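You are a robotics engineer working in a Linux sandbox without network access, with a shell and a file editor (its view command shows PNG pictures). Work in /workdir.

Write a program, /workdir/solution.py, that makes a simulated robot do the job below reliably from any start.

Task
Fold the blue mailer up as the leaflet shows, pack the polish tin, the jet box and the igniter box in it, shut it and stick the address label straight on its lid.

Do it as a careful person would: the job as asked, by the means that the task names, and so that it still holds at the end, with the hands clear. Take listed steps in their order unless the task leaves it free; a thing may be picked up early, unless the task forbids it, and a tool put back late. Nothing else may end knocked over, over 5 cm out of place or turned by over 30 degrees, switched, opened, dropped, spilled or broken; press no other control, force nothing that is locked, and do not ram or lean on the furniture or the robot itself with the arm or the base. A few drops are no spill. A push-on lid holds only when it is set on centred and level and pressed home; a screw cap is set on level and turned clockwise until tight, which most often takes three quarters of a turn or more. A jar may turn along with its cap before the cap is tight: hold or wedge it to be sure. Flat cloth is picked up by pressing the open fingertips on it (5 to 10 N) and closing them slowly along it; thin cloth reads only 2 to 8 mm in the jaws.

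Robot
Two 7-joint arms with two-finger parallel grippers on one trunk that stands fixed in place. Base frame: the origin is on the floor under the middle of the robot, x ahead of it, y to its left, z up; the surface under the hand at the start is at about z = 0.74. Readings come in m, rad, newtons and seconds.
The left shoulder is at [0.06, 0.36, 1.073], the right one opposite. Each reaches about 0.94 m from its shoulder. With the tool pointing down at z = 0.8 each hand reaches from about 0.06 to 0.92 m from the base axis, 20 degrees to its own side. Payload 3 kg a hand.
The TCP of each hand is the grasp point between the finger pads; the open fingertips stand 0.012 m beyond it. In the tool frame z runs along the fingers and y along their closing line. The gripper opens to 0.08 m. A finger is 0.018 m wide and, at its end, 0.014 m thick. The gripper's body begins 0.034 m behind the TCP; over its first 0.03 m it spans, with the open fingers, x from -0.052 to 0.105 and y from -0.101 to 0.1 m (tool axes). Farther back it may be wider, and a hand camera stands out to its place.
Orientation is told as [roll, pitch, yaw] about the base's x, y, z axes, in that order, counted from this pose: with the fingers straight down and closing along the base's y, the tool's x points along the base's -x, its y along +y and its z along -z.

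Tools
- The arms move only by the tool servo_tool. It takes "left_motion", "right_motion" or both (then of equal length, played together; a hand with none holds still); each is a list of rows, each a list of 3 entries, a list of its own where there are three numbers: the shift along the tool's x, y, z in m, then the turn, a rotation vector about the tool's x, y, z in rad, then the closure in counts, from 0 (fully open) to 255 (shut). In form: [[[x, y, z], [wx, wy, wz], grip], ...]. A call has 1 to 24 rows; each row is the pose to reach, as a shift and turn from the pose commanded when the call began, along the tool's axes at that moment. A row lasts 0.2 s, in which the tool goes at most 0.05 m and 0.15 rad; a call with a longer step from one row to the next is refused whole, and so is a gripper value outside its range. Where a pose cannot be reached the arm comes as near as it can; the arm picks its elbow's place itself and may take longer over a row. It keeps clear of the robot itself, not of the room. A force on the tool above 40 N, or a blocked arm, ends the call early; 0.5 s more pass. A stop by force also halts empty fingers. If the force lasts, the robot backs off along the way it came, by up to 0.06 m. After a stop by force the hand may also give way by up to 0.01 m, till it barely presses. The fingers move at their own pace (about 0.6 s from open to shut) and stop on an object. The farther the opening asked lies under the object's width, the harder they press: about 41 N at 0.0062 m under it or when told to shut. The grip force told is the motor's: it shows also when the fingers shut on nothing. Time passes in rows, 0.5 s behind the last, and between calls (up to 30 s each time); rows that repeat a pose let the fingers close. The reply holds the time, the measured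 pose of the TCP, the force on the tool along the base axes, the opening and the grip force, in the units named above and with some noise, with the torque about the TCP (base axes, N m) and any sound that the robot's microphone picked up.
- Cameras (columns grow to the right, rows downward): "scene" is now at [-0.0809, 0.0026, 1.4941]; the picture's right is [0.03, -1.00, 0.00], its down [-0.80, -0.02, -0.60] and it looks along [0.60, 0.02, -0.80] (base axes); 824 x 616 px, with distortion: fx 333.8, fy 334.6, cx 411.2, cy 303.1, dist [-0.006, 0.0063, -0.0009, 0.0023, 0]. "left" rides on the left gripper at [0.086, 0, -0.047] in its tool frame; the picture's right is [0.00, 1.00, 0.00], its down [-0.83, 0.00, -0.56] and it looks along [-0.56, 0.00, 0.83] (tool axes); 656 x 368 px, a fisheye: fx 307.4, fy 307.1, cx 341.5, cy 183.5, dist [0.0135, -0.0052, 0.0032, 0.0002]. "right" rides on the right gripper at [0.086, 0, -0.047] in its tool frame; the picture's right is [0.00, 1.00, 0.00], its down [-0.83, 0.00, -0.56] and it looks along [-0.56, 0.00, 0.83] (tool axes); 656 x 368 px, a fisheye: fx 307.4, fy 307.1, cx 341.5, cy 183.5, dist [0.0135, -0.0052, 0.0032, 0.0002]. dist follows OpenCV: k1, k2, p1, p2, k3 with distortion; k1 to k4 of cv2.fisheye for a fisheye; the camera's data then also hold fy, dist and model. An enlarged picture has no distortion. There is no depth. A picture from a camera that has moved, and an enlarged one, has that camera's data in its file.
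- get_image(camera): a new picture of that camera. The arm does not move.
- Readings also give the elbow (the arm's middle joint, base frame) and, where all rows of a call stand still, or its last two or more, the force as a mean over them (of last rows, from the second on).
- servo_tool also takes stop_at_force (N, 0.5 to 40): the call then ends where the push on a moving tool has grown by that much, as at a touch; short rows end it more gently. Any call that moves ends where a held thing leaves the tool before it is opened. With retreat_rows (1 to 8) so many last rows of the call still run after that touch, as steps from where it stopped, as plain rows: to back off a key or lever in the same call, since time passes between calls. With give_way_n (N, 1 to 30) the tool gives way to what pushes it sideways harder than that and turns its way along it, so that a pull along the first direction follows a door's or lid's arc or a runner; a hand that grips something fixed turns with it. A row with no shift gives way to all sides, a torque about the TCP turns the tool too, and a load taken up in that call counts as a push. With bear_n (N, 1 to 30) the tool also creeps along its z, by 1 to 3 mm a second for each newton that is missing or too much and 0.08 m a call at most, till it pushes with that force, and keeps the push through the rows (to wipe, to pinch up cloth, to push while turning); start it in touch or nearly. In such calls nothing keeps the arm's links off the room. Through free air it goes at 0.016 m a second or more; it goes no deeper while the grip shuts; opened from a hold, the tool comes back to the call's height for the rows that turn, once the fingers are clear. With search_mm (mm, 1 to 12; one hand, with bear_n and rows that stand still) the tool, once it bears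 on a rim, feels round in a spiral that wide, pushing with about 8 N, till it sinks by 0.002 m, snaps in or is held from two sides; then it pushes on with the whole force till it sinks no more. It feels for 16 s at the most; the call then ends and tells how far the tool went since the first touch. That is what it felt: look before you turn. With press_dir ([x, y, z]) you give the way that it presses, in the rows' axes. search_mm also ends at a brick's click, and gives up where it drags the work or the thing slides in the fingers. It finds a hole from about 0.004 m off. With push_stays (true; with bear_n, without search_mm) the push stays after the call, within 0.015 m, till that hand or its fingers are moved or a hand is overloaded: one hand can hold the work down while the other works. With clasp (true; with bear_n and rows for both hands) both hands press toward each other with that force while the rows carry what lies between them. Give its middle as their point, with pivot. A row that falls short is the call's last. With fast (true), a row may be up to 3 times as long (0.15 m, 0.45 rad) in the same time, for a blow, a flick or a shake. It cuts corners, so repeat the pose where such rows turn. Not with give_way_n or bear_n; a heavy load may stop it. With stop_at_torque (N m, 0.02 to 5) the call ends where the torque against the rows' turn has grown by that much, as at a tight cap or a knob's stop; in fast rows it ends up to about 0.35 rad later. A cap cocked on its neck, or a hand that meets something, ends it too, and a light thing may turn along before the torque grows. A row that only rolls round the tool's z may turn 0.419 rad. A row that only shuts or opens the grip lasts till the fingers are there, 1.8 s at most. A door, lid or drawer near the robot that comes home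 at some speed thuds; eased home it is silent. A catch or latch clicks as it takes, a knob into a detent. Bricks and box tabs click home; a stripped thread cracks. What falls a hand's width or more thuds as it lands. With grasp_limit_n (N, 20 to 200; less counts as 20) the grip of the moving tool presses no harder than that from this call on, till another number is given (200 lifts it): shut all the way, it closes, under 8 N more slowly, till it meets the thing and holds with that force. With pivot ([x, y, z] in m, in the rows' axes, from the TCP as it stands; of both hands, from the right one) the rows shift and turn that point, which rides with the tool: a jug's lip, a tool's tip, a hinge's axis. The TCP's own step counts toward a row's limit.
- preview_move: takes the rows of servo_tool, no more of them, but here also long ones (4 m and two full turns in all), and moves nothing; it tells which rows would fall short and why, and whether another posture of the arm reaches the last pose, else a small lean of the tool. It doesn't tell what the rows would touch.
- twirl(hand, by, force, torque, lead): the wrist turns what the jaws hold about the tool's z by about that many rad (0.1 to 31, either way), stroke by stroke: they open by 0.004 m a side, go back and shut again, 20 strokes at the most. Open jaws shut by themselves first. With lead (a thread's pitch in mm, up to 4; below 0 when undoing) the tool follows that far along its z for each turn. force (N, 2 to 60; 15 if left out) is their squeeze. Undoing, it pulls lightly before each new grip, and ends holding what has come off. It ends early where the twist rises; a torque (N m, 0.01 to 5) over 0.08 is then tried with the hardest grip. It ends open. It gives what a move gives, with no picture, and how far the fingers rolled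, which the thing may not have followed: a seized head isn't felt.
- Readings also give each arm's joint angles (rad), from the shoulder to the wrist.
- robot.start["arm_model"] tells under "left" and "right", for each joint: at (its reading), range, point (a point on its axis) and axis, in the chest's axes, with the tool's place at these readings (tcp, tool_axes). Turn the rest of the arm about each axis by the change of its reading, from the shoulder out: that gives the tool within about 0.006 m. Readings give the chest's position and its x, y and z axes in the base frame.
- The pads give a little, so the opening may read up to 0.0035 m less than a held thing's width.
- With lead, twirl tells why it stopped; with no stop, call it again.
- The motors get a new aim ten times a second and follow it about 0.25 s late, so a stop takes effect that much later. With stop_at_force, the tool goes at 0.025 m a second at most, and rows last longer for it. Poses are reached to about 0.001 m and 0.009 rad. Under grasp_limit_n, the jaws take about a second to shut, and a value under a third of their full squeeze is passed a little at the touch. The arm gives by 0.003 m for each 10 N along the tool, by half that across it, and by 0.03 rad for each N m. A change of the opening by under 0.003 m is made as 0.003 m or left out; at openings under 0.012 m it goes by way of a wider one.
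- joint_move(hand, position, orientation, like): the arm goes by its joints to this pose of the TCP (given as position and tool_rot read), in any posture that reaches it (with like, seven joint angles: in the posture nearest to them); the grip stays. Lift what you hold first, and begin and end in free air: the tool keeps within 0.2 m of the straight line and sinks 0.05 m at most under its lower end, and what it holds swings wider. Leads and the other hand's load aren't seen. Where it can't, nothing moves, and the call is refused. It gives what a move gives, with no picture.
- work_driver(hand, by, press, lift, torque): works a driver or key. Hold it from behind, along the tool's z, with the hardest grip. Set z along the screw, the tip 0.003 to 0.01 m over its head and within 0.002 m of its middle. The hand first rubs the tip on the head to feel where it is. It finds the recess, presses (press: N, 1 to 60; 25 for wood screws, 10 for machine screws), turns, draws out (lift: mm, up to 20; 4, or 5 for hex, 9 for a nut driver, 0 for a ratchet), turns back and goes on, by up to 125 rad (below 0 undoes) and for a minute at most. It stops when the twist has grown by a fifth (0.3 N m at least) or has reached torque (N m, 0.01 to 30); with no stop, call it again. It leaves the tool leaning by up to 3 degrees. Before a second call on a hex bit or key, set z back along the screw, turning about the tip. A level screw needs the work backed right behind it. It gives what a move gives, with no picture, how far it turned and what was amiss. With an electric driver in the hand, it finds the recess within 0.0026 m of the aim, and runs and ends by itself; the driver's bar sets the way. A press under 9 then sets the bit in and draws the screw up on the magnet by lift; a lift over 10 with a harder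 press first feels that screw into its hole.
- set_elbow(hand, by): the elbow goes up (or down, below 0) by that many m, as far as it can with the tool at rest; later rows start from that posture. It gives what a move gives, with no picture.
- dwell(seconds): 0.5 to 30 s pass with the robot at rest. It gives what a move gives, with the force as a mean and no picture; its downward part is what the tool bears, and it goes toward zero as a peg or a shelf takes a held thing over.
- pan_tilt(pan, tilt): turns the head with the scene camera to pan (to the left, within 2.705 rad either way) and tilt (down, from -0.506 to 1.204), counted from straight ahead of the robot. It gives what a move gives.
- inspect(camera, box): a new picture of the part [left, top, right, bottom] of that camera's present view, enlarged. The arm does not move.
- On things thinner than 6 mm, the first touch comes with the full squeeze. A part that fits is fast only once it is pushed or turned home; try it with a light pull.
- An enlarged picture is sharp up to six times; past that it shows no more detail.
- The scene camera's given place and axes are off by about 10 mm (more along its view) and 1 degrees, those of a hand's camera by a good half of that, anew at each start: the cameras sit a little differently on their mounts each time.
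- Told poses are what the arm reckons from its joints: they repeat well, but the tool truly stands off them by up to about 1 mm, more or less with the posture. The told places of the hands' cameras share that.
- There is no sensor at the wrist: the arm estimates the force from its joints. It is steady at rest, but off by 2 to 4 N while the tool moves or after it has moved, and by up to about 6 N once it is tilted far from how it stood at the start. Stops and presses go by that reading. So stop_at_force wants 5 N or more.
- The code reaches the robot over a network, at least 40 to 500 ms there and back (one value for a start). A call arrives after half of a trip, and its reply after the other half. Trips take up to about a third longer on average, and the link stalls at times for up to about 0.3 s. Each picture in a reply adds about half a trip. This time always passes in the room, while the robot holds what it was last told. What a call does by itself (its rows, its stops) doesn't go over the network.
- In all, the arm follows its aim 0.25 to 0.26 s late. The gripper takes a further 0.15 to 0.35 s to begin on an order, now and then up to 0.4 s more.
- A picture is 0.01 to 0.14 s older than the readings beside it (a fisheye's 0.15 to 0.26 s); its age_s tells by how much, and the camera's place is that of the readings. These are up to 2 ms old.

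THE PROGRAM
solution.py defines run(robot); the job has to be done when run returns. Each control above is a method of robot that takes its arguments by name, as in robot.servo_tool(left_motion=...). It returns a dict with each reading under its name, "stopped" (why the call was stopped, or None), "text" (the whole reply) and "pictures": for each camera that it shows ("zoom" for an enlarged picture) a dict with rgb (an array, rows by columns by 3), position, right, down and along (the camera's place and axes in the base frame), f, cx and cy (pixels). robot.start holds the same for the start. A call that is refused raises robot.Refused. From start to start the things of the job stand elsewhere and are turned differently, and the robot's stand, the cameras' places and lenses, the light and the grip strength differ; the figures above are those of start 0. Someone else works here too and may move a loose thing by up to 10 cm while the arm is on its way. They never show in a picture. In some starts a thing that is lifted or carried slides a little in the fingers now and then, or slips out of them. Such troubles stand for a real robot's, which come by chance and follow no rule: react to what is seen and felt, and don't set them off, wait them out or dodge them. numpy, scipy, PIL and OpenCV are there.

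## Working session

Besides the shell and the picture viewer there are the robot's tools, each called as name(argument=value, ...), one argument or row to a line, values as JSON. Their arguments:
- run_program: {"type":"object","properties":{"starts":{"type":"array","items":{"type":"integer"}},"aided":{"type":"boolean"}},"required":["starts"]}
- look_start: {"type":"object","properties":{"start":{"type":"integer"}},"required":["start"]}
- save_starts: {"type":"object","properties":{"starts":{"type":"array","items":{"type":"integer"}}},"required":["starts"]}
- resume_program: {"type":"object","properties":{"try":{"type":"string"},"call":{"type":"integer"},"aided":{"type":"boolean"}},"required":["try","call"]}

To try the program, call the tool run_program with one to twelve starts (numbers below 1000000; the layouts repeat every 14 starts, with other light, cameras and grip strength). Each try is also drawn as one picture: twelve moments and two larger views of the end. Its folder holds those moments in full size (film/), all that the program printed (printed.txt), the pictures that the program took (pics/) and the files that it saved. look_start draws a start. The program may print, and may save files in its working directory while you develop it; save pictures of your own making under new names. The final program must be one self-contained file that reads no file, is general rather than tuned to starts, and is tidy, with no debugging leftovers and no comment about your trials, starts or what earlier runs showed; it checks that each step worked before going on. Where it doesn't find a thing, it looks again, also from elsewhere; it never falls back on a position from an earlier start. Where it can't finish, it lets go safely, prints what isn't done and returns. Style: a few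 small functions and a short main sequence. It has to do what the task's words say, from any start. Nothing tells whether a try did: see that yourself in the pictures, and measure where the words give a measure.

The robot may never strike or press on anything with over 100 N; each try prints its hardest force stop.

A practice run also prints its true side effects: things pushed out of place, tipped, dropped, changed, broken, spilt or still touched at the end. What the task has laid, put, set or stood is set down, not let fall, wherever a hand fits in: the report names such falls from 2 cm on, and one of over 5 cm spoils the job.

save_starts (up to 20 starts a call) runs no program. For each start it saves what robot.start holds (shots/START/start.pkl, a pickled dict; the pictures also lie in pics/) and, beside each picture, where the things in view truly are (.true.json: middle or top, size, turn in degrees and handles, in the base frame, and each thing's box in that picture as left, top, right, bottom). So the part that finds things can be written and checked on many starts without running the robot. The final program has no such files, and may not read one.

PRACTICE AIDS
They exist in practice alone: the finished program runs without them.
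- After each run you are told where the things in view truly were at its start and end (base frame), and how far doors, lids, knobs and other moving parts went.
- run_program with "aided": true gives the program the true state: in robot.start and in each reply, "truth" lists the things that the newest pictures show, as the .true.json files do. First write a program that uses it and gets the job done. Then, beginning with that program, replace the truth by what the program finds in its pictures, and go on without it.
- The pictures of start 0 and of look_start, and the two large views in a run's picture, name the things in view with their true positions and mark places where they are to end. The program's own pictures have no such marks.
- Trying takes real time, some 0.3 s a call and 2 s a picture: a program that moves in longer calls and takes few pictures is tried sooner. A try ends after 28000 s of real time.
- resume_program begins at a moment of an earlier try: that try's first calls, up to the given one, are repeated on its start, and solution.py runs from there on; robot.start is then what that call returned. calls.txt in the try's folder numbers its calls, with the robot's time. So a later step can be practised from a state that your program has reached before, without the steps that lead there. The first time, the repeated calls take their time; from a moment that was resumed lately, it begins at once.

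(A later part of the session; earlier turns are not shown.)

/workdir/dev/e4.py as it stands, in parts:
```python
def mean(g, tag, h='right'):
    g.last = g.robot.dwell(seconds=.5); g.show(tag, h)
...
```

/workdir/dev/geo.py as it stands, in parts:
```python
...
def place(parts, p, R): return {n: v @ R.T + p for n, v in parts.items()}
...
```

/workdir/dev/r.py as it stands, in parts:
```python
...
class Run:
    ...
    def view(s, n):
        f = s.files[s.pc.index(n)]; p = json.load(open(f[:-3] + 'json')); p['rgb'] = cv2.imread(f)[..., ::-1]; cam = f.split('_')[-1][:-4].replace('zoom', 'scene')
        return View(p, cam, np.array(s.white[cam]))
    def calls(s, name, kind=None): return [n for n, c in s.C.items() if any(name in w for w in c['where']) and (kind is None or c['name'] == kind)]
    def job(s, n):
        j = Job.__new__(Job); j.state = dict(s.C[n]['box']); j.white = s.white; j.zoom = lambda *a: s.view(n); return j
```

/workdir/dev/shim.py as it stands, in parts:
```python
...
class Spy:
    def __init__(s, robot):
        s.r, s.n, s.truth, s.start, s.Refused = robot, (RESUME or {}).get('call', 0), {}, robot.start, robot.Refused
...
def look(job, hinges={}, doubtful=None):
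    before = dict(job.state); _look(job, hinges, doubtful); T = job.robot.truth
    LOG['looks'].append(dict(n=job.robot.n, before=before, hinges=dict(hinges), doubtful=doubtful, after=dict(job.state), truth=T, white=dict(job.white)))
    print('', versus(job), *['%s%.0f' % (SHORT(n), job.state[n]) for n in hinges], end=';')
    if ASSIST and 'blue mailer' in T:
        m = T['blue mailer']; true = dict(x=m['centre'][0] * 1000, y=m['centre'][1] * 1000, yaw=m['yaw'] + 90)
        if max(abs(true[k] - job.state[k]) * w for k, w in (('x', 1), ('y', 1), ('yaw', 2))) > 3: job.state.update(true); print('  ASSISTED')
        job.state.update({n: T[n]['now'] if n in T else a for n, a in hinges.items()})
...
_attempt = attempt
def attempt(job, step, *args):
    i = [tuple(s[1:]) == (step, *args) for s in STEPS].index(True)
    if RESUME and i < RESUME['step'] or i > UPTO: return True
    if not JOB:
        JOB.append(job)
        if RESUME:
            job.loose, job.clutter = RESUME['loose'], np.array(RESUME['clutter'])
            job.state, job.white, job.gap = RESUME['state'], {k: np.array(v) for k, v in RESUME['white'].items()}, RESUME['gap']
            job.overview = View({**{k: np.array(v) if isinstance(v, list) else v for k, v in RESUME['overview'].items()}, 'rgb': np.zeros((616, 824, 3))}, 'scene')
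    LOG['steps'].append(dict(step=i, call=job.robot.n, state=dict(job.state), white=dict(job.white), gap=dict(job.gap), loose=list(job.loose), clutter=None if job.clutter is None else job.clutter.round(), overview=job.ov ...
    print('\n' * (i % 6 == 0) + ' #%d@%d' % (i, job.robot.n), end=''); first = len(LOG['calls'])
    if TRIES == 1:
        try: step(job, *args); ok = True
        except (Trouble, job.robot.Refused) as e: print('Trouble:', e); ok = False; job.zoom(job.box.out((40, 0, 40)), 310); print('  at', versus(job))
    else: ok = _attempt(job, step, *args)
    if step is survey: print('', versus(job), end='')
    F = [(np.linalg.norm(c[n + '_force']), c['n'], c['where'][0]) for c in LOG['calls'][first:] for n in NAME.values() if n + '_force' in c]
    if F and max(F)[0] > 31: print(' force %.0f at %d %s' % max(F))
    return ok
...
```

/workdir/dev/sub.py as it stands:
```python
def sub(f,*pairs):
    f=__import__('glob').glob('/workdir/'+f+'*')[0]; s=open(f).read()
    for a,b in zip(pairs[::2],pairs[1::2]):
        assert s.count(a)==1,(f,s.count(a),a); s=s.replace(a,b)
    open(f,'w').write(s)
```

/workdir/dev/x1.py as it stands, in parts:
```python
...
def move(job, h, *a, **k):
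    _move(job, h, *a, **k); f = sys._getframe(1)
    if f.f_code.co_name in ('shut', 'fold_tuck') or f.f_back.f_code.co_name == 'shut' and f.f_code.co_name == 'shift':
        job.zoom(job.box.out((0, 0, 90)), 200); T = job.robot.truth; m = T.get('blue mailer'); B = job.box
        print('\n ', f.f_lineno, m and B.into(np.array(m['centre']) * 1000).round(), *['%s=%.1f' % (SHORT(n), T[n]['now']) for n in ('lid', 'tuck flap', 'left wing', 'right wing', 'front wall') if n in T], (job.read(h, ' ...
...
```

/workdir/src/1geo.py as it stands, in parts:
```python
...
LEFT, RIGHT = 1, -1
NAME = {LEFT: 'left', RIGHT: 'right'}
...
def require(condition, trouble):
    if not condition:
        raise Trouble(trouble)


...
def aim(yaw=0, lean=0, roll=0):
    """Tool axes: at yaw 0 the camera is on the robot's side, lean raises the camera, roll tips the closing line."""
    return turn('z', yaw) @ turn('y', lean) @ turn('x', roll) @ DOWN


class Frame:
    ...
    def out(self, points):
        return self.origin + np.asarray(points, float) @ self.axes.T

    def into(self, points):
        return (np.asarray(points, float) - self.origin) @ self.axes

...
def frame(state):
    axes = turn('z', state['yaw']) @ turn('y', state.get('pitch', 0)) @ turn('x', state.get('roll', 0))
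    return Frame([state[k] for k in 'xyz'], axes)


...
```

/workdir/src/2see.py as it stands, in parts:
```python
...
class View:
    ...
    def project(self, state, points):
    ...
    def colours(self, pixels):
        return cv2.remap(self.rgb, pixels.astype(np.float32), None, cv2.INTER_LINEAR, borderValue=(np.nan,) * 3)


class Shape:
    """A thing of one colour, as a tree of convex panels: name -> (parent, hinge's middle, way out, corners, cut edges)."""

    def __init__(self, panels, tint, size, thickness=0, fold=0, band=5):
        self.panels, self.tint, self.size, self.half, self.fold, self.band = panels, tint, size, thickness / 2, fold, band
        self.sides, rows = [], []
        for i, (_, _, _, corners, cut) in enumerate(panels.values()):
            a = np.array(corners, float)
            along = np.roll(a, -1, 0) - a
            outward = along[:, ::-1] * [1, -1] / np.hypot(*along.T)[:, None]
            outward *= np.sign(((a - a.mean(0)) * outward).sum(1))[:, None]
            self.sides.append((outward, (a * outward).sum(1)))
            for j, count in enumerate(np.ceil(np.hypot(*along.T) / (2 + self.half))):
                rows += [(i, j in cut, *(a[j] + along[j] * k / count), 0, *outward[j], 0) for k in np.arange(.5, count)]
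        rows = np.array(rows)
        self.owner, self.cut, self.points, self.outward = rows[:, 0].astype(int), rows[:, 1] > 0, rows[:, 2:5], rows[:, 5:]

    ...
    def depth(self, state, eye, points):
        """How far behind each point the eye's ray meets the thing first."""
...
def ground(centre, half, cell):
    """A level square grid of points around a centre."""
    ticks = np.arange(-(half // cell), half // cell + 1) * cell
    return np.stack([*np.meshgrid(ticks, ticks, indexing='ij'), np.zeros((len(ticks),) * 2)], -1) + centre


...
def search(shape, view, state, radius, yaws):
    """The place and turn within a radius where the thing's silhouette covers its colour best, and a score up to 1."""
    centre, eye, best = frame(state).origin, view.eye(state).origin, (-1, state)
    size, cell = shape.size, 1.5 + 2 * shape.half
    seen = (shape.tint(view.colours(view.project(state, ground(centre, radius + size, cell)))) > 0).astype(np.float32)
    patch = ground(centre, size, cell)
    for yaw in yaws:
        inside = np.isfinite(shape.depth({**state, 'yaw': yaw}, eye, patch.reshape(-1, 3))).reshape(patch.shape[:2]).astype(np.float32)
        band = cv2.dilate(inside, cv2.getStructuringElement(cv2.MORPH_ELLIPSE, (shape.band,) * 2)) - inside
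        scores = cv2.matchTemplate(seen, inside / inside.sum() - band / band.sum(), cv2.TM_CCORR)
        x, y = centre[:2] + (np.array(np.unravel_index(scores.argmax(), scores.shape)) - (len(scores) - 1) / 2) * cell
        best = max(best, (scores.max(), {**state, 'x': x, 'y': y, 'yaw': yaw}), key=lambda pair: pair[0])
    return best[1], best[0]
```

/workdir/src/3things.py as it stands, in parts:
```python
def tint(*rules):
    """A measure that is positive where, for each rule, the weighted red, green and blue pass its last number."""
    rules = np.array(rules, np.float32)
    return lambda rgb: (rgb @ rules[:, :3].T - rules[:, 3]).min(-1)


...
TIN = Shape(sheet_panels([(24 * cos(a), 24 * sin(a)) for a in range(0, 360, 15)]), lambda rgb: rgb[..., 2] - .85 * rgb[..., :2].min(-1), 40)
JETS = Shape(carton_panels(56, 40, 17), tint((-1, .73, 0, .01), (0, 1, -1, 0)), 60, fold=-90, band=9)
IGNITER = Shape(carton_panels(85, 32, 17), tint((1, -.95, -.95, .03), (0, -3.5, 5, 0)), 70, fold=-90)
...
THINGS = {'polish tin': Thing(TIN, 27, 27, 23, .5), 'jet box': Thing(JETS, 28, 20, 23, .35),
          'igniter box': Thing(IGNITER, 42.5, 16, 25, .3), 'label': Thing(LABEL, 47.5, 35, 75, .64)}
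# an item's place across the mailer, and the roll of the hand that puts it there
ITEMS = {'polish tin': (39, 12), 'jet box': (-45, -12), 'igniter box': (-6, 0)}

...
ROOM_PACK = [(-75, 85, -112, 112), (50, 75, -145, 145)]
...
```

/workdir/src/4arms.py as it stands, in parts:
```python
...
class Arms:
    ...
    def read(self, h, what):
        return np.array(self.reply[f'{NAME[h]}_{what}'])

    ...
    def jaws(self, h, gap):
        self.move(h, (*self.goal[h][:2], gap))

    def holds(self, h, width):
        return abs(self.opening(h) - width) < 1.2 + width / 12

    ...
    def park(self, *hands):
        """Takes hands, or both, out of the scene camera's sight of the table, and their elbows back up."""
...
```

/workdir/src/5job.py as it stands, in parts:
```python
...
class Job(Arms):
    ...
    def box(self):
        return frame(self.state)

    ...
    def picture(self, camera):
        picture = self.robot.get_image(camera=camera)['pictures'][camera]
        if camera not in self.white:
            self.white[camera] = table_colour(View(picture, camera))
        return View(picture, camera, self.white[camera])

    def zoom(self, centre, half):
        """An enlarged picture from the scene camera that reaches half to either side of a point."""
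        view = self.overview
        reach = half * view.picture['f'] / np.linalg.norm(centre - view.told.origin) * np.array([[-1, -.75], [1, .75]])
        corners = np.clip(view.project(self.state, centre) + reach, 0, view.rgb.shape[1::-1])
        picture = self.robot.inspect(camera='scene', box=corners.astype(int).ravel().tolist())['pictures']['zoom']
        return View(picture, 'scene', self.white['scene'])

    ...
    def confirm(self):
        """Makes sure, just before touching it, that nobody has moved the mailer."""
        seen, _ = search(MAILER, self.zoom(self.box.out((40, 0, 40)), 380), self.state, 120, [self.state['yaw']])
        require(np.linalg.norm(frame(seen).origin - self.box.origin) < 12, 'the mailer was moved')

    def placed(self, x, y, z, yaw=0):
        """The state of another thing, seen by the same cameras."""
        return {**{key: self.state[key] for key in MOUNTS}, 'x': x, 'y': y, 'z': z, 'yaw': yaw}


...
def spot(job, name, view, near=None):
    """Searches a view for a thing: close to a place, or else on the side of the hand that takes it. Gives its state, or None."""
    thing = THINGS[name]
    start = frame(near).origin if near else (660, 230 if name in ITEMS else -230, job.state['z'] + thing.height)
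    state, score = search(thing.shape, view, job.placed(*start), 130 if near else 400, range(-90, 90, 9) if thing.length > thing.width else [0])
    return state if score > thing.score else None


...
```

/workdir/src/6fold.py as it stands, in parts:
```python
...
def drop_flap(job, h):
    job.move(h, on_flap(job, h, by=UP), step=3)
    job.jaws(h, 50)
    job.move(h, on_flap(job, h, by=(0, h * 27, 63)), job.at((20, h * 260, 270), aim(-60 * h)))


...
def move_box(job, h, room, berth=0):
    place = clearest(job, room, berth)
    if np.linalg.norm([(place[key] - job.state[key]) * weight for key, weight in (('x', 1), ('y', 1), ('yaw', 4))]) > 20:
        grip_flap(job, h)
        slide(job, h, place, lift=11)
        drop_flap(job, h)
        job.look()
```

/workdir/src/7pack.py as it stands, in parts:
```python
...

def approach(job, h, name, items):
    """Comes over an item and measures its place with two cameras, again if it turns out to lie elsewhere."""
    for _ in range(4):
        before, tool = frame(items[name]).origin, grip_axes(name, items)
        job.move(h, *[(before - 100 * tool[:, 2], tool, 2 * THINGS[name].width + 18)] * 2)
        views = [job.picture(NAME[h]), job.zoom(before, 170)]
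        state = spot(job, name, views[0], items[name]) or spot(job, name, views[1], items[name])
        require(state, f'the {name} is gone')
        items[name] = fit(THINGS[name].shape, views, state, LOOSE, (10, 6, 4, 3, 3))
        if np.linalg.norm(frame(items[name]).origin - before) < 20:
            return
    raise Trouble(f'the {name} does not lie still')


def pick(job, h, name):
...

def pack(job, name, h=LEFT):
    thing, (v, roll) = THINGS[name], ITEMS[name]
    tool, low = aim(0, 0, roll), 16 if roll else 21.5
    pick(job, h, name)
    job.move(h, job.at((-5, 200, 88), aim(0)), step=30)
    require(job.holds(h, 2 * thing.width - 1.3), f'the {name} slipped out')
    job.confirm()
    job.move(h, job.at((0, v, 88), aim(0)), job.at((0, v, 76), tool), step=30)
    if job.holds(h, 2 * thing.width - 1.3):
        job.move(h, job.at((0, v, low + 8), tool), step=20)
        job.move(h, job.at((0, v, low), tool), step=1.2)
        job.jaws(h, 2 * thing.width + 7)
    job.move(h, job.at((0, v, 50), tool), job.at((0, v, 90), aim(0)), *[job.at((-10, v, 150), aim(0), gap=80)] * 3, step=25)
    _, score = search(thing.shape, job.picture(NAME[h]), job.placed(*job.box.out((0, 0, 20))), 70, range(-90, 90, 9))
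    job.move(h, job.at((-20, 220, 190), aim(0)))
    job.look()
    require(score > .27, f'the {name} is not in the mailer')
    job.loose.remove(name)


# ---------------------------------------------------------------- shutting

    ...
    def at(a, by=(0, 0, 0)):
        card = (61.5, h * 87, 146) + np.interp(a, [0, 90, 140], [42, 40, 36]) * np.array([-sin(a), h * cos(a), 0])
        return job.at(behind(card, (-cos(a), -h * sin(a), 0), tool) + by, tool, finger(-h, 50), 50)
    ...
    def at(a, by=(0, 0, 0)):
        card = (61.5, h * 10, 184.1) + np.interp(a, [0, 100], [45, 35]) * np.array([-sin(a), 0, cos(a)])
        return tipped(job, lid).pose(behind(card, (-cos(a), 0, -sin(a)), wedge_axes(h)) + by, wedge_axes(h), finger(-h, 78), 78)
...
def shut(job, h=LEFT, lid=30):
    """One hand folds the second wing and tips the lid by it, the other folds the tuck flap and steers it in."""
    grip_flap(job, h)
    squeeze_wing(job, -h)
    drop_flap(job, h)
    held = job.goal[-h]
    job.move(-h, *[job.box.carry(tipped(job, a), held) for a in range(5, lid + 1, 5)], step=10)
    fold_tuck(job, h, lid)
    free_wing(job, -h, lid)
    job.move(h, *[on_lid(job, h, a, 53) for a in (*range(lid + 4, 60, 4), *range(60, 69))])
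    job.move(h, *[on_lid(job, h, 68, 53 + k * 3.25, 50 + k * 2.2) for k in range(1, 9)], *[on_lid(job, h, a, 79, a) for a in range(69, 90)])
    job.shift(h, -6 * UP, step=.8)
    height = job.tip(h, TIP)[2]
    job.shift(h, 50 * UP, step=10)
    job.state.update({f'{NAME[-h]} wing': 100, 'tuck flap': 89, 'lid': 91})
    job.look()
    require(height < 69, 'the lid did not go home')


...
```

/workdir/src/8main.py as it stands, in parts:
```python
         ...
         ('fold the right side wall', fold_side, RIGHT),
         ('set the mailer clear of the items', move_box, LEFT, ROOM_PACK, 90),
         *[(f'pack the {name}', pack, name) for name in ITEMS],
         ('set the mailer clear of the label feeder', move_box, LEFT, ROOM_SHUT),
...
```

View /workdir/a.png

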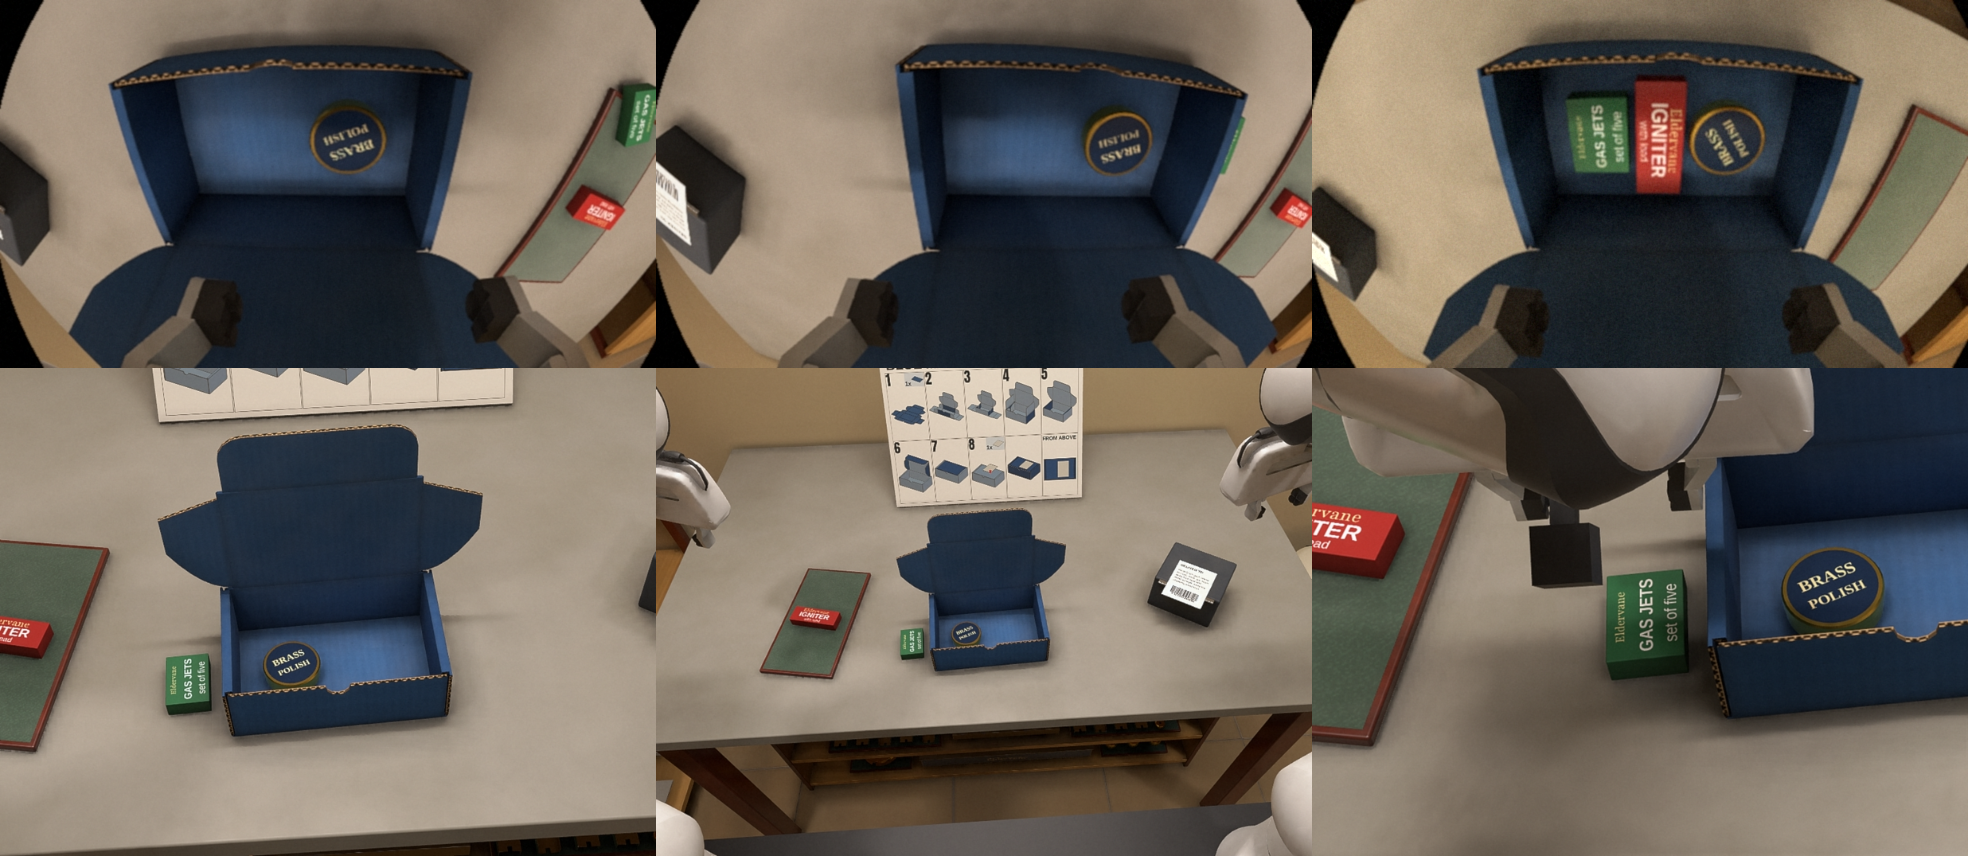

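```bash
cd /workdir && python3 - <<'E'
exec(open('/workdir/dev/r.py').read())
H = {'tin': tint((1, 0, -1.3, .04)), 'jet': JETS.tint, 'ign': IGNITER.tint}
for d in sorted(glob.glob('runs/11[05]_*')) + sorted(glob.glob('runs/09[289]_*')):
    R = Run(d[5:]); out = []
    for n in R.pc:
        if R.C[n]['where'][0].startswith('pack') and R.C[n]['name'] == 'get_image':
            v = R.view(n); s = R.C[n]['box']; P = frame(s).out(ground((0, 0, 20), 80, 2)[15:-15]); c = v.colours(v.project(s, P))
            out.append(' '.join('%.3f' % (t(c) > 0).mean() for t in H.values()))
    if out: print(d[5:], ' | '.join(out))
E
```

```text
110_start25 0.020 0.000 0.000 | 0.021 0.114 0.000 | 0.178 0.114 0.117
110_start27 0.029 0.000 0.000 | 0.025 0.115 0.000 | 0.181 0.125 0.115
110_start28 0.015 0.000 0.000 | 0.024 0.118 0.000 | 0.174 0.123 0.119
115_start29 0.022 0.000 0.000 | 0.022 0.109 0.000 | 0.167 0.113 0.109
115_start30 0.016 0.000 0.000 | 0.021 0.111 0.000 | 0.167 0.116 0.116
115_start31 0.016 0.000 0.000 | 0.022 0.000 0.000
115_start32 0.023 0.002 0.000 | 0.025 0.121 0.000 | 0.176 0.127 0.121
115_start33 0.024 0.000 0.000 | 0.023 0.113 0.000 | 0.175 0.119 0.123
115_start34 0.032 0.000 0.000 | 0.025 0.111 0.000 | 0.178 0.122 0.115
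092_start15 0.034 0.000 0.000 | 0.037 0.117 0.000 | 0.185 0.124 0.115
092_start18 0.026 0.000 0.000 | 0.024 0.114 0.000 | 0.175 0.116 0.116
092_start22 0.018 0.000 0.000 | 0.036 0.114 0.000 | 0.168 0.113 0.114
098_start14 0.016 0.000 0.000 | 0.026 0.107 0.000 | 0.167 0.113 0.114
098_start19 0.015 0.000 0.000 | 0.024 0.114 0.000 | 0.172 0.121 0.118
099_start21 0.015 0.000 0.000 | 0.023 0.101 0.000 | 0.176 0.112 0.117
099_start24 0.014 0.000 0.000 | 0.022 0.115 0.000 | 0.169 0.112 0.114
```

```bash
cd /workdir && python3 - <<'E'
exec(open('dev/sub.py').read())
sub('src/3', """# an item's place across the mailer, and the roll of the hand that puts it there
ITEMS = {'polish tin': (39, 12), 'jet box': (-45, -12), 'igniter box': (-6, 0)}""",
"""# an item's place across the mailer, the roll of the hand that puts it there, and a colour that it shows from any side
ITEMS = {'polish tin': (39, 12, tint((1, 0, -1.3, .04))), 'jet box': (-45, -12, JETS.tint), 'igniter box': (-6, 0, IGNITER.tint)}""")
s = open('src/7pack.py').read(); a = s.index('def pack('); b = s.index('# ---------------------------------------------------------------- shutting')
s = s[:a] + '''def put_in(job, h, name):
    """Carries the item over the wall and sets it down, unless it slips out on the way."""
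    width, (v, roll, _) = 2 * THINGS[name].width, ITEMS[name]
    tool, low = aim(0, 0, roll), 16 if roll else 21.5
    job.move(h, job.at((-5, 200, 88), aim(0)), step=30)
    require(job.holds(h, width - 1.3), f'the {name} slipped out')
    job.confirm()
    job.move(h, job.at((0, v, 88), aim(0)), job.at((0, v, 76), tool), step=30)
    if job.holds(h, width - 1.3):
        job.move(h, job.at((0, v, 36), tool), step=20)
        job.move(h, job.at((0, v, low), tool), step=1.2, stop_at_force=9)
        job.jaws(h, width + 7)
    job.move(h, job.at((0, v, 50), tool), job.at((0, v, 90), aim(0)), step=25)


def pack(job, name, h=LEFT):
    move_box(job, h, ROOM_PACK, 90)
    pick(job, h, name)
    put_in(job, h, name)
    job.move(h, *[job.at((-10, 0, 150), aim(0), gap=80)] * 4, step=25)
    view = job.picture(NAME[h])
    inside = view.colours(view.project(job.state, job.box.out(ground((5, 0, 20), 84, 2)[20:-20])))
    job.move(h, job.at((-20, 220, 190), aim(0)))
    job.look()
    require((ITEMS[name][2](inside) > 0).mean() > .006, f'the {name} is not in the mailer')
    job.loose.remove(name)


''' + s[b:]
open('src/7pack.py', 'w').write(s)
sub('src/8', "         ('set the mailer clear of the items', move_box, LEFT, ROOM_PACK, 90),\n", "")
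sub('src/6', """        drop_flap(job, h)
        job.look()""", """        drop_flap(job, h)
        job.look()
        require(np.hypot(place['x'] - job.state['x'], place['y'] - job.state['y']) < 20, 'the mailer did not come along')""")
E
tail -12 src/6fold.py
cat > dev/x4.py <<'E'
DROPS = DROPS_AT
_put_in = put_in
def put_in(job, h, name):
    if not DROPS.get(name): return _put_in(job, h, name)
    v0 = DROPS[name].pop(0)
    job.move(h, job.at((-5, 200, 88), aim(0)), step=30)
    vs = np.arange(200, -30, -28.); vs += (v0 - 56 - 200) % 28 - 28 * ((v0 - 56 - 200) % 28 > 0)
    job.move(h, *[job.at((0, v, 88), aim(0), gap=0 if v > v0 + 29 else 2 * THINGS[name].width + 12) for v in vs], step=60)
    job.move(h, job.at((0, 0, 150), aim(0), gap=80)); job.picture('left'); T = dict(job.robot.truth); job.move(h, job.at((-20, 220, 190), aim(0))); job.park(); job.zoom(job.box.out((0, 100, 0)), 250); T.update(job.robot.truth)
    t = T.get(name); print('\n  DROP', name, v0, t and (job.box.into(np.array(t['centre']) * 1000).round(), 'yaw', t['yaw'], 'tilt', t['tilt']), end='')
    job.move(h, job.at((-20, 220, 190), aim(0)), job.at((-10, 0, 150), aim(0)))
E
sed -i 's/^def attempt(job, step, \*args):$/def attempt(job, step, *args):/' dev/shim.py
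cat > dev/drop <<'E'
#!/bin/bash
sed "s/DROPS_AT/$2/" dev/x4.py > /tmp/x4.py; ./build tries resume=$1 upto=${3:-13} extra=/tmp/x4.py
E
chmod +x dev/drop; dev/drop 115_start29:11 "{'polish tin': [180, 150, 125], 'jet box': [170, 150, 125], 'igniter box': [170, 150, 125]}"
```

```text
    job.state.update({'front wall': 89, **{f'{NAME[h]} {name}': 90 for name in upright}})
    job.look({'back wall': 90})


def move_box(job, h, room, berth=0):
    place = clearest(job, room, berth)
    if np.linalg.norm([(place[key] - job.state[key]) * weight for key, weight in (('x', 1), ('y', 1), ('yaw', 4))]) > 20:
        grip_flap(job, h)
        slide(job, h, place, lift=11)
        drop_flap(job, h)
        job.look()
        require(np.hypot(place['x'] - job.state['x'], place['y'] - job.state['y']) < 20, 'the mailer did not come along')
resume 115_start29 call 215
```

resume_program(
  try="115_start29",
  call=215,
  aided=true,
)

```text
start 29: the program ran to its end; ended at 600 s after 149 calls; force stops 0; side effects: kit polish was dropped, not set down; polish tin was let fall 6 cm into its place; picture: runs/116_start29/film.png
truly, at the start (base frame, m): blue mailer middle [0.515, -0.117, 0.741], turned -92.0 degrees; polish tin middle [0.501, 0.329, 0.757], turned -176.0 degrees; blue mailer inside top [0.519, -0.117, 0.743], turned -92.0 degrees; jet box middle [0.485, 0.219, 0.757], turned 97.0 degrees; igniter box middle [0.568, 0.267, 0.757], turned -100.0 degrees; address label middle [0.614, -0.428, 0.815], turned -126.0 degrees; spares board middle [0.576, 0.266, 0.744], turned -96.0 degrees; blue mailer left inner wall middle [0.521, 0.082, 0.741], turned to 0.0 degrees (shut 90.0, open 0.0); blue mailer left wall top middle [0.52, 0.048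, 0.741], turned to 0.0 degrees (shut 90.0, open 0.0); blue mailer left outer wall middle [0.519, 0.013, 0.741], turned to 0.0 degrees (shut 90.0, open 0.0); blue mailer right back ear middle [0.603, -0.242, 0.741], turned to 0.0 degrees (shut 90.0, open 0.0); blue mailer back wall middle [0.608, -0.12, 0.741], turned to -0.0 degrees (shut 90.0, open 0.0); blue mailer right outer wall middle [0.511, -0.247, 0.741], turned to 0.0 degrees (shut 90.0, open 0.0); blue mailer left back ear middle [0.61, 0.003, 0.741], turned to 0.0 degrees (shut 90.0, open 0.0); blue mailer left front ear middle [0.427, 0.008, 0.741], turned to -0.0 degrees (shut 90.0, open 0.0); blue mailer right wall top middle [0.51, -0.282, 0.741], turned to 0.0 degrees (shut 90.0, open 0.0)
truly, at the end (base frame, m): blue mailer middle [0.49, -0.022, 0.741], turned -88.0 degrees; polish tin middle [0.485, 0.172, 0.76], turned -130.0 degrees; blue mailer inside top [0.494, -0.022, 0.743], turned -88.0 degrees; jet box middle [0.487, 0.212, 0.759], turned 92.0 degrees; igniter box middle [0.568, 0.267, 0.757], turned -100.0 degrees; address label middle [0.614, -0.428, 0.815], turned -126.0 degrees; blue mailer right lid wing middle [0.556, -0.13, 0.865], turned to 0.4 degrees (shut 90.0, open 0.0); label feeder middle [0.643, -0.449, 0.777], turned -126.0 degrees; spares board middle [0.576, 0.266, 0.744], turned -96.0 degrees; blue mailer left lid wing middle [0.547, 0.091, 0.865], turned to 0.1 degrees (shut 90.0, open 0.0); blue mailer right wall top middle [0.493, -0.117, 0.805], turned to 88.4 degrees (shut 90.0, open 0.0); blue mailer right outer wall middle [0.494, -0.12, 0.773], turned to 89.6 degrees (shut 90.0, open 0.0); blue mailer tuck flap middle [0.551, -0.019, 0.952], turned to -0.4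 degrees (shut 90.0, open 0.0); blue mailer right inner wall middle [0.493, -0.113, 0.774], turned to 90.9 degrees (shut 90.0, open 0.0); blue mailer left wall top middle [0.486, 0.073, 0.805], turned to 87.8 degrees (shut 90.0, open 0.0); blue mailer left outer wall middle [0.486, 0.077, 0.773], turned to 89.6 degrees (shut 90.0, open 0.0)
truly, parts that move: blue mailer left inner wall turns from 90 (shut) to 0 (open) degrees: 0 at the start, 0 to 109.7 on the way, 91.6 at the end; blue mailer left wall top turns from 90 (shut) to 0 (open) degrees: 0 at the start, -0.5 to 92.8 on the way, 87.8 at the end; blue mailer left outer wall turns from 90 (shut) to 0 (open) degrees: 0 at the start, -0.1 to 90.1 on the way, 89.6 at the end; blue mailer right back ear turns from 90 (shut) to 0 (open) degrees: 0 at the start, 0 to 171.1 on the way, 89.5 at the end; blue mailer back wall turns from 90 (shut) to 0 (open) degrees: -0 at the start, -0 to 89.8 on the way, 89.8 at the end; blue mailer right outer wall turns from 90 (shut) to 0 (open) degrees: 0 at the start, 0 to 90.4 on the way, 89.6 at the end; blue mailer left back ear turns from 90 (shut) to 0 (open) degrees: 0 at the start, 0 to 171.1 on the way, 89.5 at the end; blue mailer left front ear turns from 90 (shut) to 0 (open) degrees: -0 at the start, -32.2 to 168.4 on the way, 89.5 at the end
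 #11@215
  DROP polish tin 180 (array([ -1., 170.,  20.]), 'yaw', -130.0, 'tilt', 32) (493 2 2) ;Trouble: the polish tin is not in the mailer
  ; (491 -21 2) ;Trouble: the polish tin is gone
  ;Trouble: the polish tin is gone
  ;Trouble: the polish tin is gone
  ;Trouble: the polish tin is gone
Not done: pack the polish tin, pack the jet box, pack the igniter box, set the mailer clear of the label feeder, fold the left wing in, shut the lid, stick the label on
```

```bash
cd /workdir && python3 - <<'E'
exec(open('/workdir/dev/r.py').read()); R = Run('116_start29')
print([(n, R.C[n]['where'][0]) for n in R.pc][:40])
g = lambda n: cv2.resize(cv2.imread(R.files[R.pc.index(n)]), (600, 440))
z = [n for n in R.pc if R.C[n]['where'][0].startswith('approach')]; f = [n for n in R.pc if R.C[n]['where'][0].startswith('find') and z[1] < n < z[2]]
cv2.imwrite('a.png', np.hstack([g(f[1]), g(z[2]), g(z[3])]))
E
```

```text
[(216, 'clearest:523'), (217, 'find:856'), (218, 'find:859'), (219, 'find:859'), (220, 'find:859'), (222, 'approach:886'), (223, 'approach:886'), (231, 'put_in:1235'), (235, 'put_in:1235'), (238, 'pack:928'), (241, 'look:455'), (251, 'look:455'), (252, 'clearest:523'), (254, 'confirm:460'), (264, 'look:455'), (265, 'find:856'), (267, 'view_from_above:485'), (269, 'view_from_above:485'), (270, 'find:859'), (271, 'find:859'), (273, 'approach:886'), (274, 'approach:886'), (276, 'approach:886'), (277, 'approach:886'), (279, 'approach:886'), (280, 'approach:886'), (290, 'look:455'), (291, 'clearest:523'), (292, 'find:856'), (294, 'view_from_above:485'), (296, 'view_from_above:485'), (297, 'find:859'), (298, 'find:859'), (300, 'approach:886'), (301, 'approach:886'), (303, 'approach:886'), (304, 'approach:886'), (306, 'approach:886'), (307, 'approach:886'), (317, 'look:455')]
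```

View /workdir/a.png

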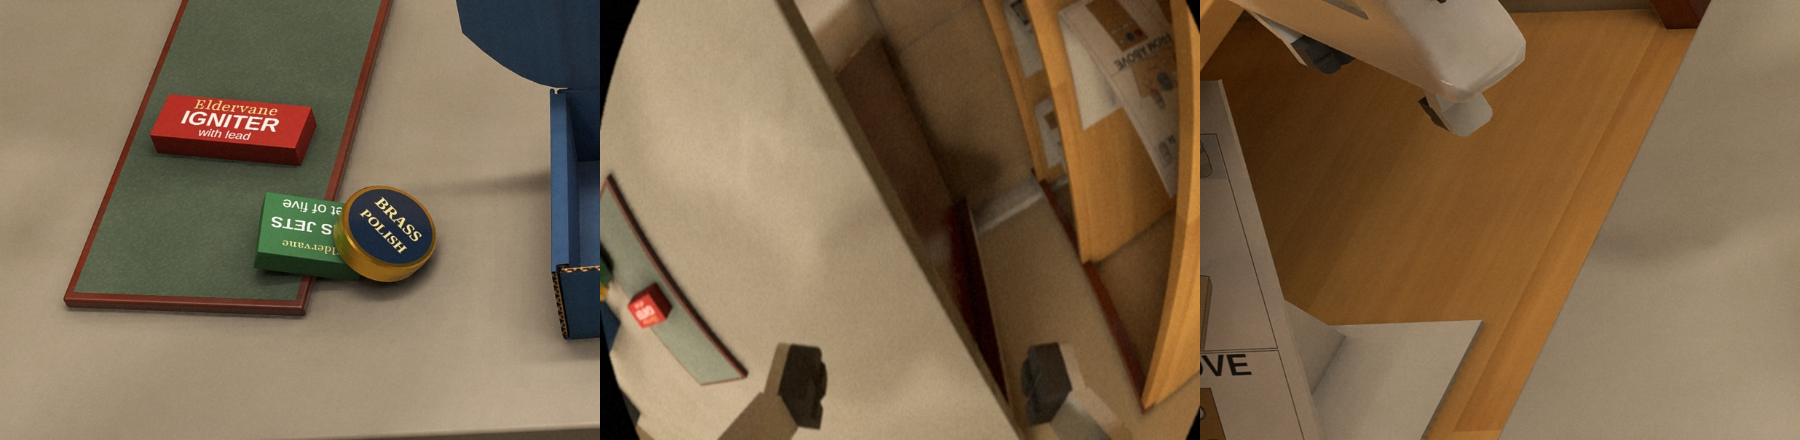

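```bash
cd /workdir && cat > dev/k.py <<'E'
"""k.py RUN name calls.. : search scores by pose"""
import sys, time; exec(open('/workdir/dev/r.py').read()); R = Run(sys.argv[1]); name = sys.argv[2]; th = THINGS[name]
for n in map(int, sys.argv[3:]):
    j = R.job(n); v = R.view(n); t = (R.C[n]['truth'] or {}).get(name); out = []
    for pitch, yaws in ((0, [0]), (28, range(0, 360, 30))):
        t0 = time.time(); s, sc = search(th.shape, v, {**j.placed(560, 260, 763), 'pitch': pitch}, 290, yaws); out.append('p%d %.2f (%.0f %.0f y%d) %.1fs' % (pitch, sc, s['x'], s['y'], s['yaw'], time.time() - t0))
    print(n, R.C[n]['where'][0], t and (t['centre'], t['tilt']), *out)
E
python3 dev/k.py 116_start29 'polish tin' 217 218 222 252 265 267 269 270 273 276
```

```text
217 find:856 ([0.501, 0.329, 0.757], 0) p0 0.66 (504 332 y0) 0.0s p28 0.54 (323 479 y330) 0.0s
218 find:859 ([0.501, 0.329, 0.757], 0) p0 0.81 (503 330 y0) 0.0s p28 0.52 (498 329 y180) 0.1s
222 approach:886 ([0.501, 0.329, 0.757], 0) p0 0.94 (503 329 y0) 0.0s p28 0.50 (302 191 y30) 0.1s
252 clearest:523 ([0.485, 0.172, 0.76], 32) p0 0.36 (485 168 y0) 0.0s p28 0.52 (490 170 y270) 0.0s
265 find:856 ([0.485, 0.172, 0.76], 32) p0 0.34 (485 168 y0) 0.0s p28 0.62 (323 478 y330) 0.0s
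267 view_from_above:485 ([0.485, 0.172, 0.76], 32) p0 0.40 (288 270 y0) 0.0s p28 0.45 (286 269 y60) 0.0s
269 view_from_above:485 ([0.485, 0.172, 0.76], 32) p0 0.37 (269 356 y0) 0.0s p28 0.39 (274 352 y210) 0.0s
270 find:859 ([0.485, 0.172, 0.76], 32) p0 0.44 (482 170 y0) 0.0s p28 0.69 (488 170 y270) 0.1s
273 approach:886 ([0.485, 0.172, 0.76], 32) p0 0.43 (808 341 y0) 0.0s p28 0.57 (808 348 y60) 0.1s
276 approach:886 ([0.485, 0.172, 0.76], 32) p0 0.43 (803 468 y0) 0.0s p28 0.69 (551 -10 y150) 0.1s
```

```bash
cd /workdir && cat > dev/k2.py <<'E'
import sys, time; exec(open('/workdir/dev/r.py').read())
def scores(view, state, core, radius=290, shape=TIN):
    centre, eye = frame(state).origin, view.eye(state).origin; size, cell = shape.size, 1.5
    col = view.colours(view.project(state, ground(centre, radius + size, cell))); seen = (shape.tint(col) > 0).astype(np.float32); blue = (core(col) > 0).astype(np.float32)
    patch = ground(centre, size, cell); best = None
    for pitch, yaw in [(0, 0)] + [(28, y) for y in range(0, 360, 45)]:
        inside = np.isfinite(shape.depth({**state, 'yaw': yaw, 'pitch': pitch}, eye, patch.reshape(-1, 3))).reshape(patch.shape[:2]).astype(np.float32)
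        band = cv2.dilate(inside, cv2.getStructuringElement(cv2.MORPH_ELLIPSE, (5, 5))) - inside
        s = cv2.matchTemplate(blue, inside / inside.sum(), cv2.TM_CCORR) - cv2.matchTemplate(seen, band / band.sum(), cv2.TM_CCORR)
        best = s if best is None else np.maximum(best, s)
    return best, ground(centre, radius + size, cell)[len(patch) // 2:-(len(patch) // 2), len(patch) // 2:-(len(patch) // 2)]
cores = [tint((-1.2, 0, 1, 0)), tint((-1, 0, 1, 0), (0, -1, 1, 0)), tint((-1, 0, 1, -.05), (0, -1, 1, -.03), (-1, 0, 0, -.6))]
for d in sorted(glob.glob('runs/11[056]_*')) + sorted(glob.glob('runs/09[289]_*')):
    R = Run(d[5:]); out = []
    N = [n for n in R.pc if R.C[n]['where'][0].split(':')[0] in ('find', 'approach', 'view_from_above') and 'polish tin' in (R.C[n]['truth'] or {}) and R.C[n]['truth']['polish tin']['centre'][1] > .13 and any('pack' in w for w in R.C[n]['where'])]
    for n in ([N[0], N[1], [m for m in N if R.C[m]['name'] == 'get_image'][0]] if N else []) if '116' not in d else (265, 267, 269, 270):
        j = R.job(n); v = R.view(n); c = np.array(R.C[n]['truth'].get('polish tin', {'centre': (9, 9, 9)})['centre']) * 1000; o = []
        for core in cores:
            s, P = scores(v, j.placed(560, 260, 763), core); near = np.linalg.norm(P[..., :2] - c[:2], axis=-1) < 45
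            o.append('%2.0f/%2.0f' % (100 * s[near].max(initial=0), 100 * s[~near].max()))
        out.append(' '.join(o))
    if out: print(d[5:], ' | '.join(out))
E
python3 dev/k2.py
```

```text
110_start25 22/ 5 46/ 7 41/53 | 71/36 79/39 80/36 | 58/27 71/24 77/56
110_start27 22/ 6 47/21 27/62 | 71/18 80/ 2 77/ 7 | 59/22 70/22 72/44
110_start28 29/ 1 51/18 42/12 | 65/ 0 71/37 70/ 7 | 44/24 64/46 37/37
115_start29 26/ 2 48/ 7 43/55 | 59/ 1 64/36 65/ 0 | 57/25 69/23 76/60
115_start30 37/ 0 60/11 43/40 | 68/31 74/33 69/31 | 57/25 73/26 79/77
115_start31 18/ 0 47/ 0 39/47 | 66/18 71/36 71/18 | 59/20 69/21 76/45
115_start32 22/ 3 47/12 42/59 | 61/12 68/26 69/20 | 40/ 6 49/47 52/94
115_start33 17/ 0 48/22 33/ 5 | 61/ 0 67/36 66/ 3 | 62/21 74/21 79/50
115_start34 22/ 4 43/12 34/66 | 59/22 64/33 63/22 | 45/30 54/28 55/62
116_start29 22/ 6 41/ 7 32/56 | 11/ 7 31/32 24/45 |  7/ 8 28/28  4/36 | 51/37 55/37 55/37
092_start15 32/ 1 52/ 3 49/58 | 63/ 2 68/35 69/ 0 | 59/25 74/37 77/63
092_start18 36/ 5 56/17 44/66 | 69/21 76/27 73/37 | 45/19 54/40 51/59
092_start22 18/ 1 48/ 2 38/ 2 | 70/37 78/38 77/37 | 55/12 70/26 78/48
098_start14 40/ 3 63/12 53/ 5 | 67/ 0 73/36 72/ 4 | 41/16 62/45 36/26
098_start19 21/ 2 49/14 35/ 2 | 62/ 0 68/37 67/ 1 | 62/20 74/21 81/52
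099_start21 17/ 1 47/ 4 32/ 1 | 61/ 0 69/30 67/ 0 | 57/21 68/21 70/47
099_start24 38/ 5 56/10 43/ 7 | 74/ 0 80/31 77/ 5 | 64/24 73/31 78/73
```

```bash
cd /workdir && grep -n "Shape(" src/*.py | head -3; python3 - <<'E'
exec(open('dev/sub.py').read())
sub('src/2', """    def __init__(self, panels, tint, size, thickness=0, fold=0, band=5):
        self.panels, self.tint, self.size, self.half, self.fold, self.band = panels, tint, size, thickness / 2, fold, band
        self.sides, rows = [], []""", """    def __init__(self, panels, tint, size, thickness=0, fold=0, band=5, core=None):
        self.panels, self.tint, self.size, self.half, self.fold, self.band = panels, tint, size, thickness / 2, fold, band
        self.core, self.sides, rows = core, [], []""",
"""    seen = (shape.tint(view.colours(view.project(state, ground(centre, radius + size, cell)))) > 0).astype(np.float32)
    patch = ground(centre, size, cell)
""", """    colours, patch = view.colours(view.project(state, ground(centre, radius + size, cell))), ground(centre, size, cell)
    seen, core = [(measure(colours) > 0).astype(np.float32) for measure in (shape.tint, shape.core or shape.tint)]
""", """        scores = cv2.matchTemplate(seen, inside / inside.sum() - band / band.sum(), cv2.TM_CCORR)
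""", """        scores = cv2.matchTemplate(seen, inside / inside.sum() - band / band.sum(), cv2.TM_CCORR)
        if shape.core:
            scores *= cv2.matchTemplate(core, inside / inside.sum(), cv2.TM_CCORR) > .4
""") if False else None
E
grep -n "class Shape\|def search\|^TIN" src/*.py; cat dev/sub.py
```

```text
src/3things.py:43:MAILER = Shape(mailer_panels(), tint((-.55, -.5, 1, .06)), 330, thickness=3)
src/3things.py:44:LABEL = Shape(sheet_panels(oblong(47.5, 35, -47.5)), tint((1, 0, 0, 1)), 75, band=11)
src/3things.py:45:TIN = Shape(sheet_panels([(24 * cos(a), 24 * sin(a)) for a in range(0, 360, 15)]), lambda rgb: rgb[..., 2] - .85 * rgb[..., :2].min(-1), 40)
src/2see.py:34:class Shape:
src/2see.py:143:def search(shape, view, state, radius, yaws):
src/3things.py:45:TIN = Shape(sheet_panels([(24 * cos(a), 24 * sin(a)) for a in range(0, 360, 15)]), lambda rgb: rgb[..., 2] - .85 * rgb[..., :2].min(-1), 40)
def sub(f,*pairs):
    f=__import__('glob').glob('/workdir/'+f+'*')[0]; s=open(f).read()
    for a,b in zip(pairs[::2],pairs[1::2]):
        assert s.count(a)==1,(f,s.count(a),a); s=s.replace(a,b)
    open(f,'w').write(s)
```

```bash
cd /workdir && cp -r src src_ctx13a && python3 - <<'E'
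exec(open('dev/sub.py').read())
sub('src/2', """fold=0, band=5):
        self.panels, self.tint, self.size, self.half, self.fold, self.band = panels, tint, size, thickness / 2, fold, band
        self.sides, rows = [], []""", """fold=0, band=5, core=None):
        self.panels, self.tint, self.size, self.half, self.fold, self.band = panels, tint, size, thickness / 2, fold, band
        self.core, self.sides, rows = core, [], []""",
"""    seen = (shape.tint(view.colours(view.project(state, ground(centre, radius + size, cell)))) > 0).astype(np.float32)
    patch = ground(centre, size, cell)
""", """    colours, patch = view.colours(view.project(state, ground(centre, radius + size, cell))), ground(centre, size, cell)
    cover = lambda measure, weights: cv2.matchTemplate((measure(colours) > 0).astype(np.float32), weights, cv2.TM_CCORR)
""", """        scores = cv2.matchTemplate(seen, inside / inside.sum() - band / band.sum(), cv2.TM_CCORR)
""", """        scores = cover(shape.tint, inside / inside.sum() - band / band.sum())
        if shape.core:
            scores *= cover(shape.core, inside / inside.sum()) > .35
""", '''    """A thing of one colour, as a tree of convex panels: name -> (parent, hinge's middle, way out, corners, cut edges)."""
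''', '''    """A thing of one colour, as a tree of convex panels: name -> (parent, hinge's middle, way out, corners, cut edges).

    Where the tint only tells the thing from its border, core is a colour that it has to show as well.
    """
''')
sub('src/3', "lambda rgb: rgb[..., 2] - .85 * rgb[..., :2].min(-1), 40)", "lambda rgb: rgb[..., 2] - .85 * rgb[..., :2].min(-1), 40,\n            core=tint((-1, 0, 1, 0), (0, -1, 1, 0)))")
sub('src/5', """    start = frame(near).origin if near else (660, 230 if name in ITEMS else -230, job.state['z'] + thing.height)
    state, score = search(thing.shape, view, job.placed(*start), 130 if near else 400, range(-90, 90, 9) if thing.length > thing.width else [0])
    return state if score > thing.score else None
""", """    start = frame(near).origin if near else (560, 270 if name in ITEMS else -340, job.state['z'] + thing.height)
    for pitch in (0, 28, -28) if name in ITEMS else [0]:
        yaws = range(-90, 90, 9) if pitch or thing.length > thing.width else [0]
        state, score = search(thing.shape, view, {**job.placed(*start), 'pitch': pitch}, 130 if near else 300, yaws)
        if score > thing.score - abs(pitch) / 400:
            return state
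    return None
""", "Gives its state, or None.", "An item may lean on another.")
E
cat > dev/k.py <<'E'
import sys, time; exec(open('/workdir/dev/r.py').read()); bad = 0; tot = 0; t0 = time.time()
for d in sum([sorted(glob.glob('runs/' + p + '*')) for p in sys.argv[1:]], []):
    R = Run(d[5:])
    for n in R.pc:
        w = R.C[n]['where'][0].split(':')[0]; T = R.C[n]['truth'] or {}
        if w not in ('find', 'approach', 'view_from_above', 'clearest') or any('survey' in x for x in R.C[n]['where']): continue
        j = R.job(n); v = R.view(n); wide = w == 'clearest' or w == 'find' and R.C[n - 1]['where'][0][:4] not in ('find', 'view') 
        for name in THINGS:
            t = T.get(name if name != 'label' else 'address label')
            if not t: continue
            c = np.array(t['centre']) * 1000
            if name != 'label' and c[1] < 130 or not wide and np.abs(v.project(j.state, c) / v.rgb.shape[1::-1] - .5).max() > .2: continue
            s = spot(j, name, v, None if wide else j.placed(*(c + (9, 9, 8 * (name != 'label'))))); tot += 1
            if not s or np.hypot(s['x'] - c[0], s['y'] - c[1]) > 25 or s['pitch']: print(d[5:], n, w, name, c, t['tilt'], s and [round(s[k]) for k in ('x', 'y', 'yaw', 'pitch')])
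print(tot, time.time() - t0)
E
python3 dev/k.py 110 115 116 098 099 092
```

```text
110_start25 347 find label [805.  88. 740.] 1 None
110_start25 364 find label [805.  88. 740.] 1 None
110_start25 381 find label [805.  88. 740.] 1 None
110_start25 398 find label [805.  88. 740.] 1 None
110_start27 389 find label [512. -18. 804.] 2 None
110_start28 388 find label [504. -19. 804.] 2 None
115_start29 370 find label [502. -18. 804.] 2 None
115_start30 371 find label [498. -17. 804.] 2 None
115_start32 387 find label [491.  65. 804.] 2 None
115_start33 410 find label [495. -20. 804.] 2 None
115_start34 372 find label [507. -22. 804.] 2 None
116_start29 252 clearest polish tin [485. 172. 760.] 32 [490, 170, -90, 28]
116_start29 265 find polish tin [485. 172. 760.] 32 [490, 170, -90, 28]
116_start29 267 view_from_above polish tin [485. 172. 760.] 32 None
116_start29 270 find polish tin [485. 172. 760.] 32 [485, 169, -90, 28]
116_start29 291 clearest polish tin [485. 172. 760.] 32 [490, 171, -90, 28]
116_start29 292 find polish tin [485. 172. 760.] 32 [490, 170, -90, 28]
116_start29 294 view_from_above polish tin [485. 172. 760.] 32 None
116_start29 297 find polish tin [485. 172. 760.] 32 [485, 169, -90, 28]
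116_start29 318 clearest polish tin [485. 172. 760.] 32 [490, 171, -90, 28]
116_start29 319 find polish tin [485. 172. 760.] 32 [488, 170, -90, 28]
116_start29 321 view_from_above polish tin [485. 172. 760.] 32 None
116_start29 324 find polish tin [485. 172. 760.] 32 [485, 169, -90, 28]
116_start29 345 clearest polish tin [485. 172. 760.] 32 [488, 170, -90, 28]
116_start29 346 find polish tin [485. 172. 760.] 32 [490, 170, -90, 28]
116_start29 348 view_from_above polish tin [485. 172. 760.] 32 None
116_start29 351 find polish tin [485. 172. 760.] 32 [485, 169, -90, 28]
099_start21 431 find label [497. -22. 804.] 2 None
099_start24 433 find label [502.  19. 804.] 2 None
092_start22 305 clearest label [ 431. -508.  815.] 0 None
783 152.9885959625244
```

```bash
cd /workdir && python3 - <<'E'
exec(open('dev/sub.py').read())
sub('src/5', """    start = frame(near).origin if near else (560, 270 if name in ITEMS else -340, job.state['z'] + thing.height)
""", """    x, y, radius = (560, 270, 300) if name in ITEMS else (660, -230, 400)
    start = frame(near).origin if near else (x, y, job.state['z'] + thing.height)
""", "130 if near else 300", "130 if near else radius")
E
dev/drop 115_start29:11 "{'polish tin': [180, 135, 120], 'jet box': [150, 135, 120], 'igniter box': [150, 135, 120]}"
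```

```text
resume 115_start29 call 215
```

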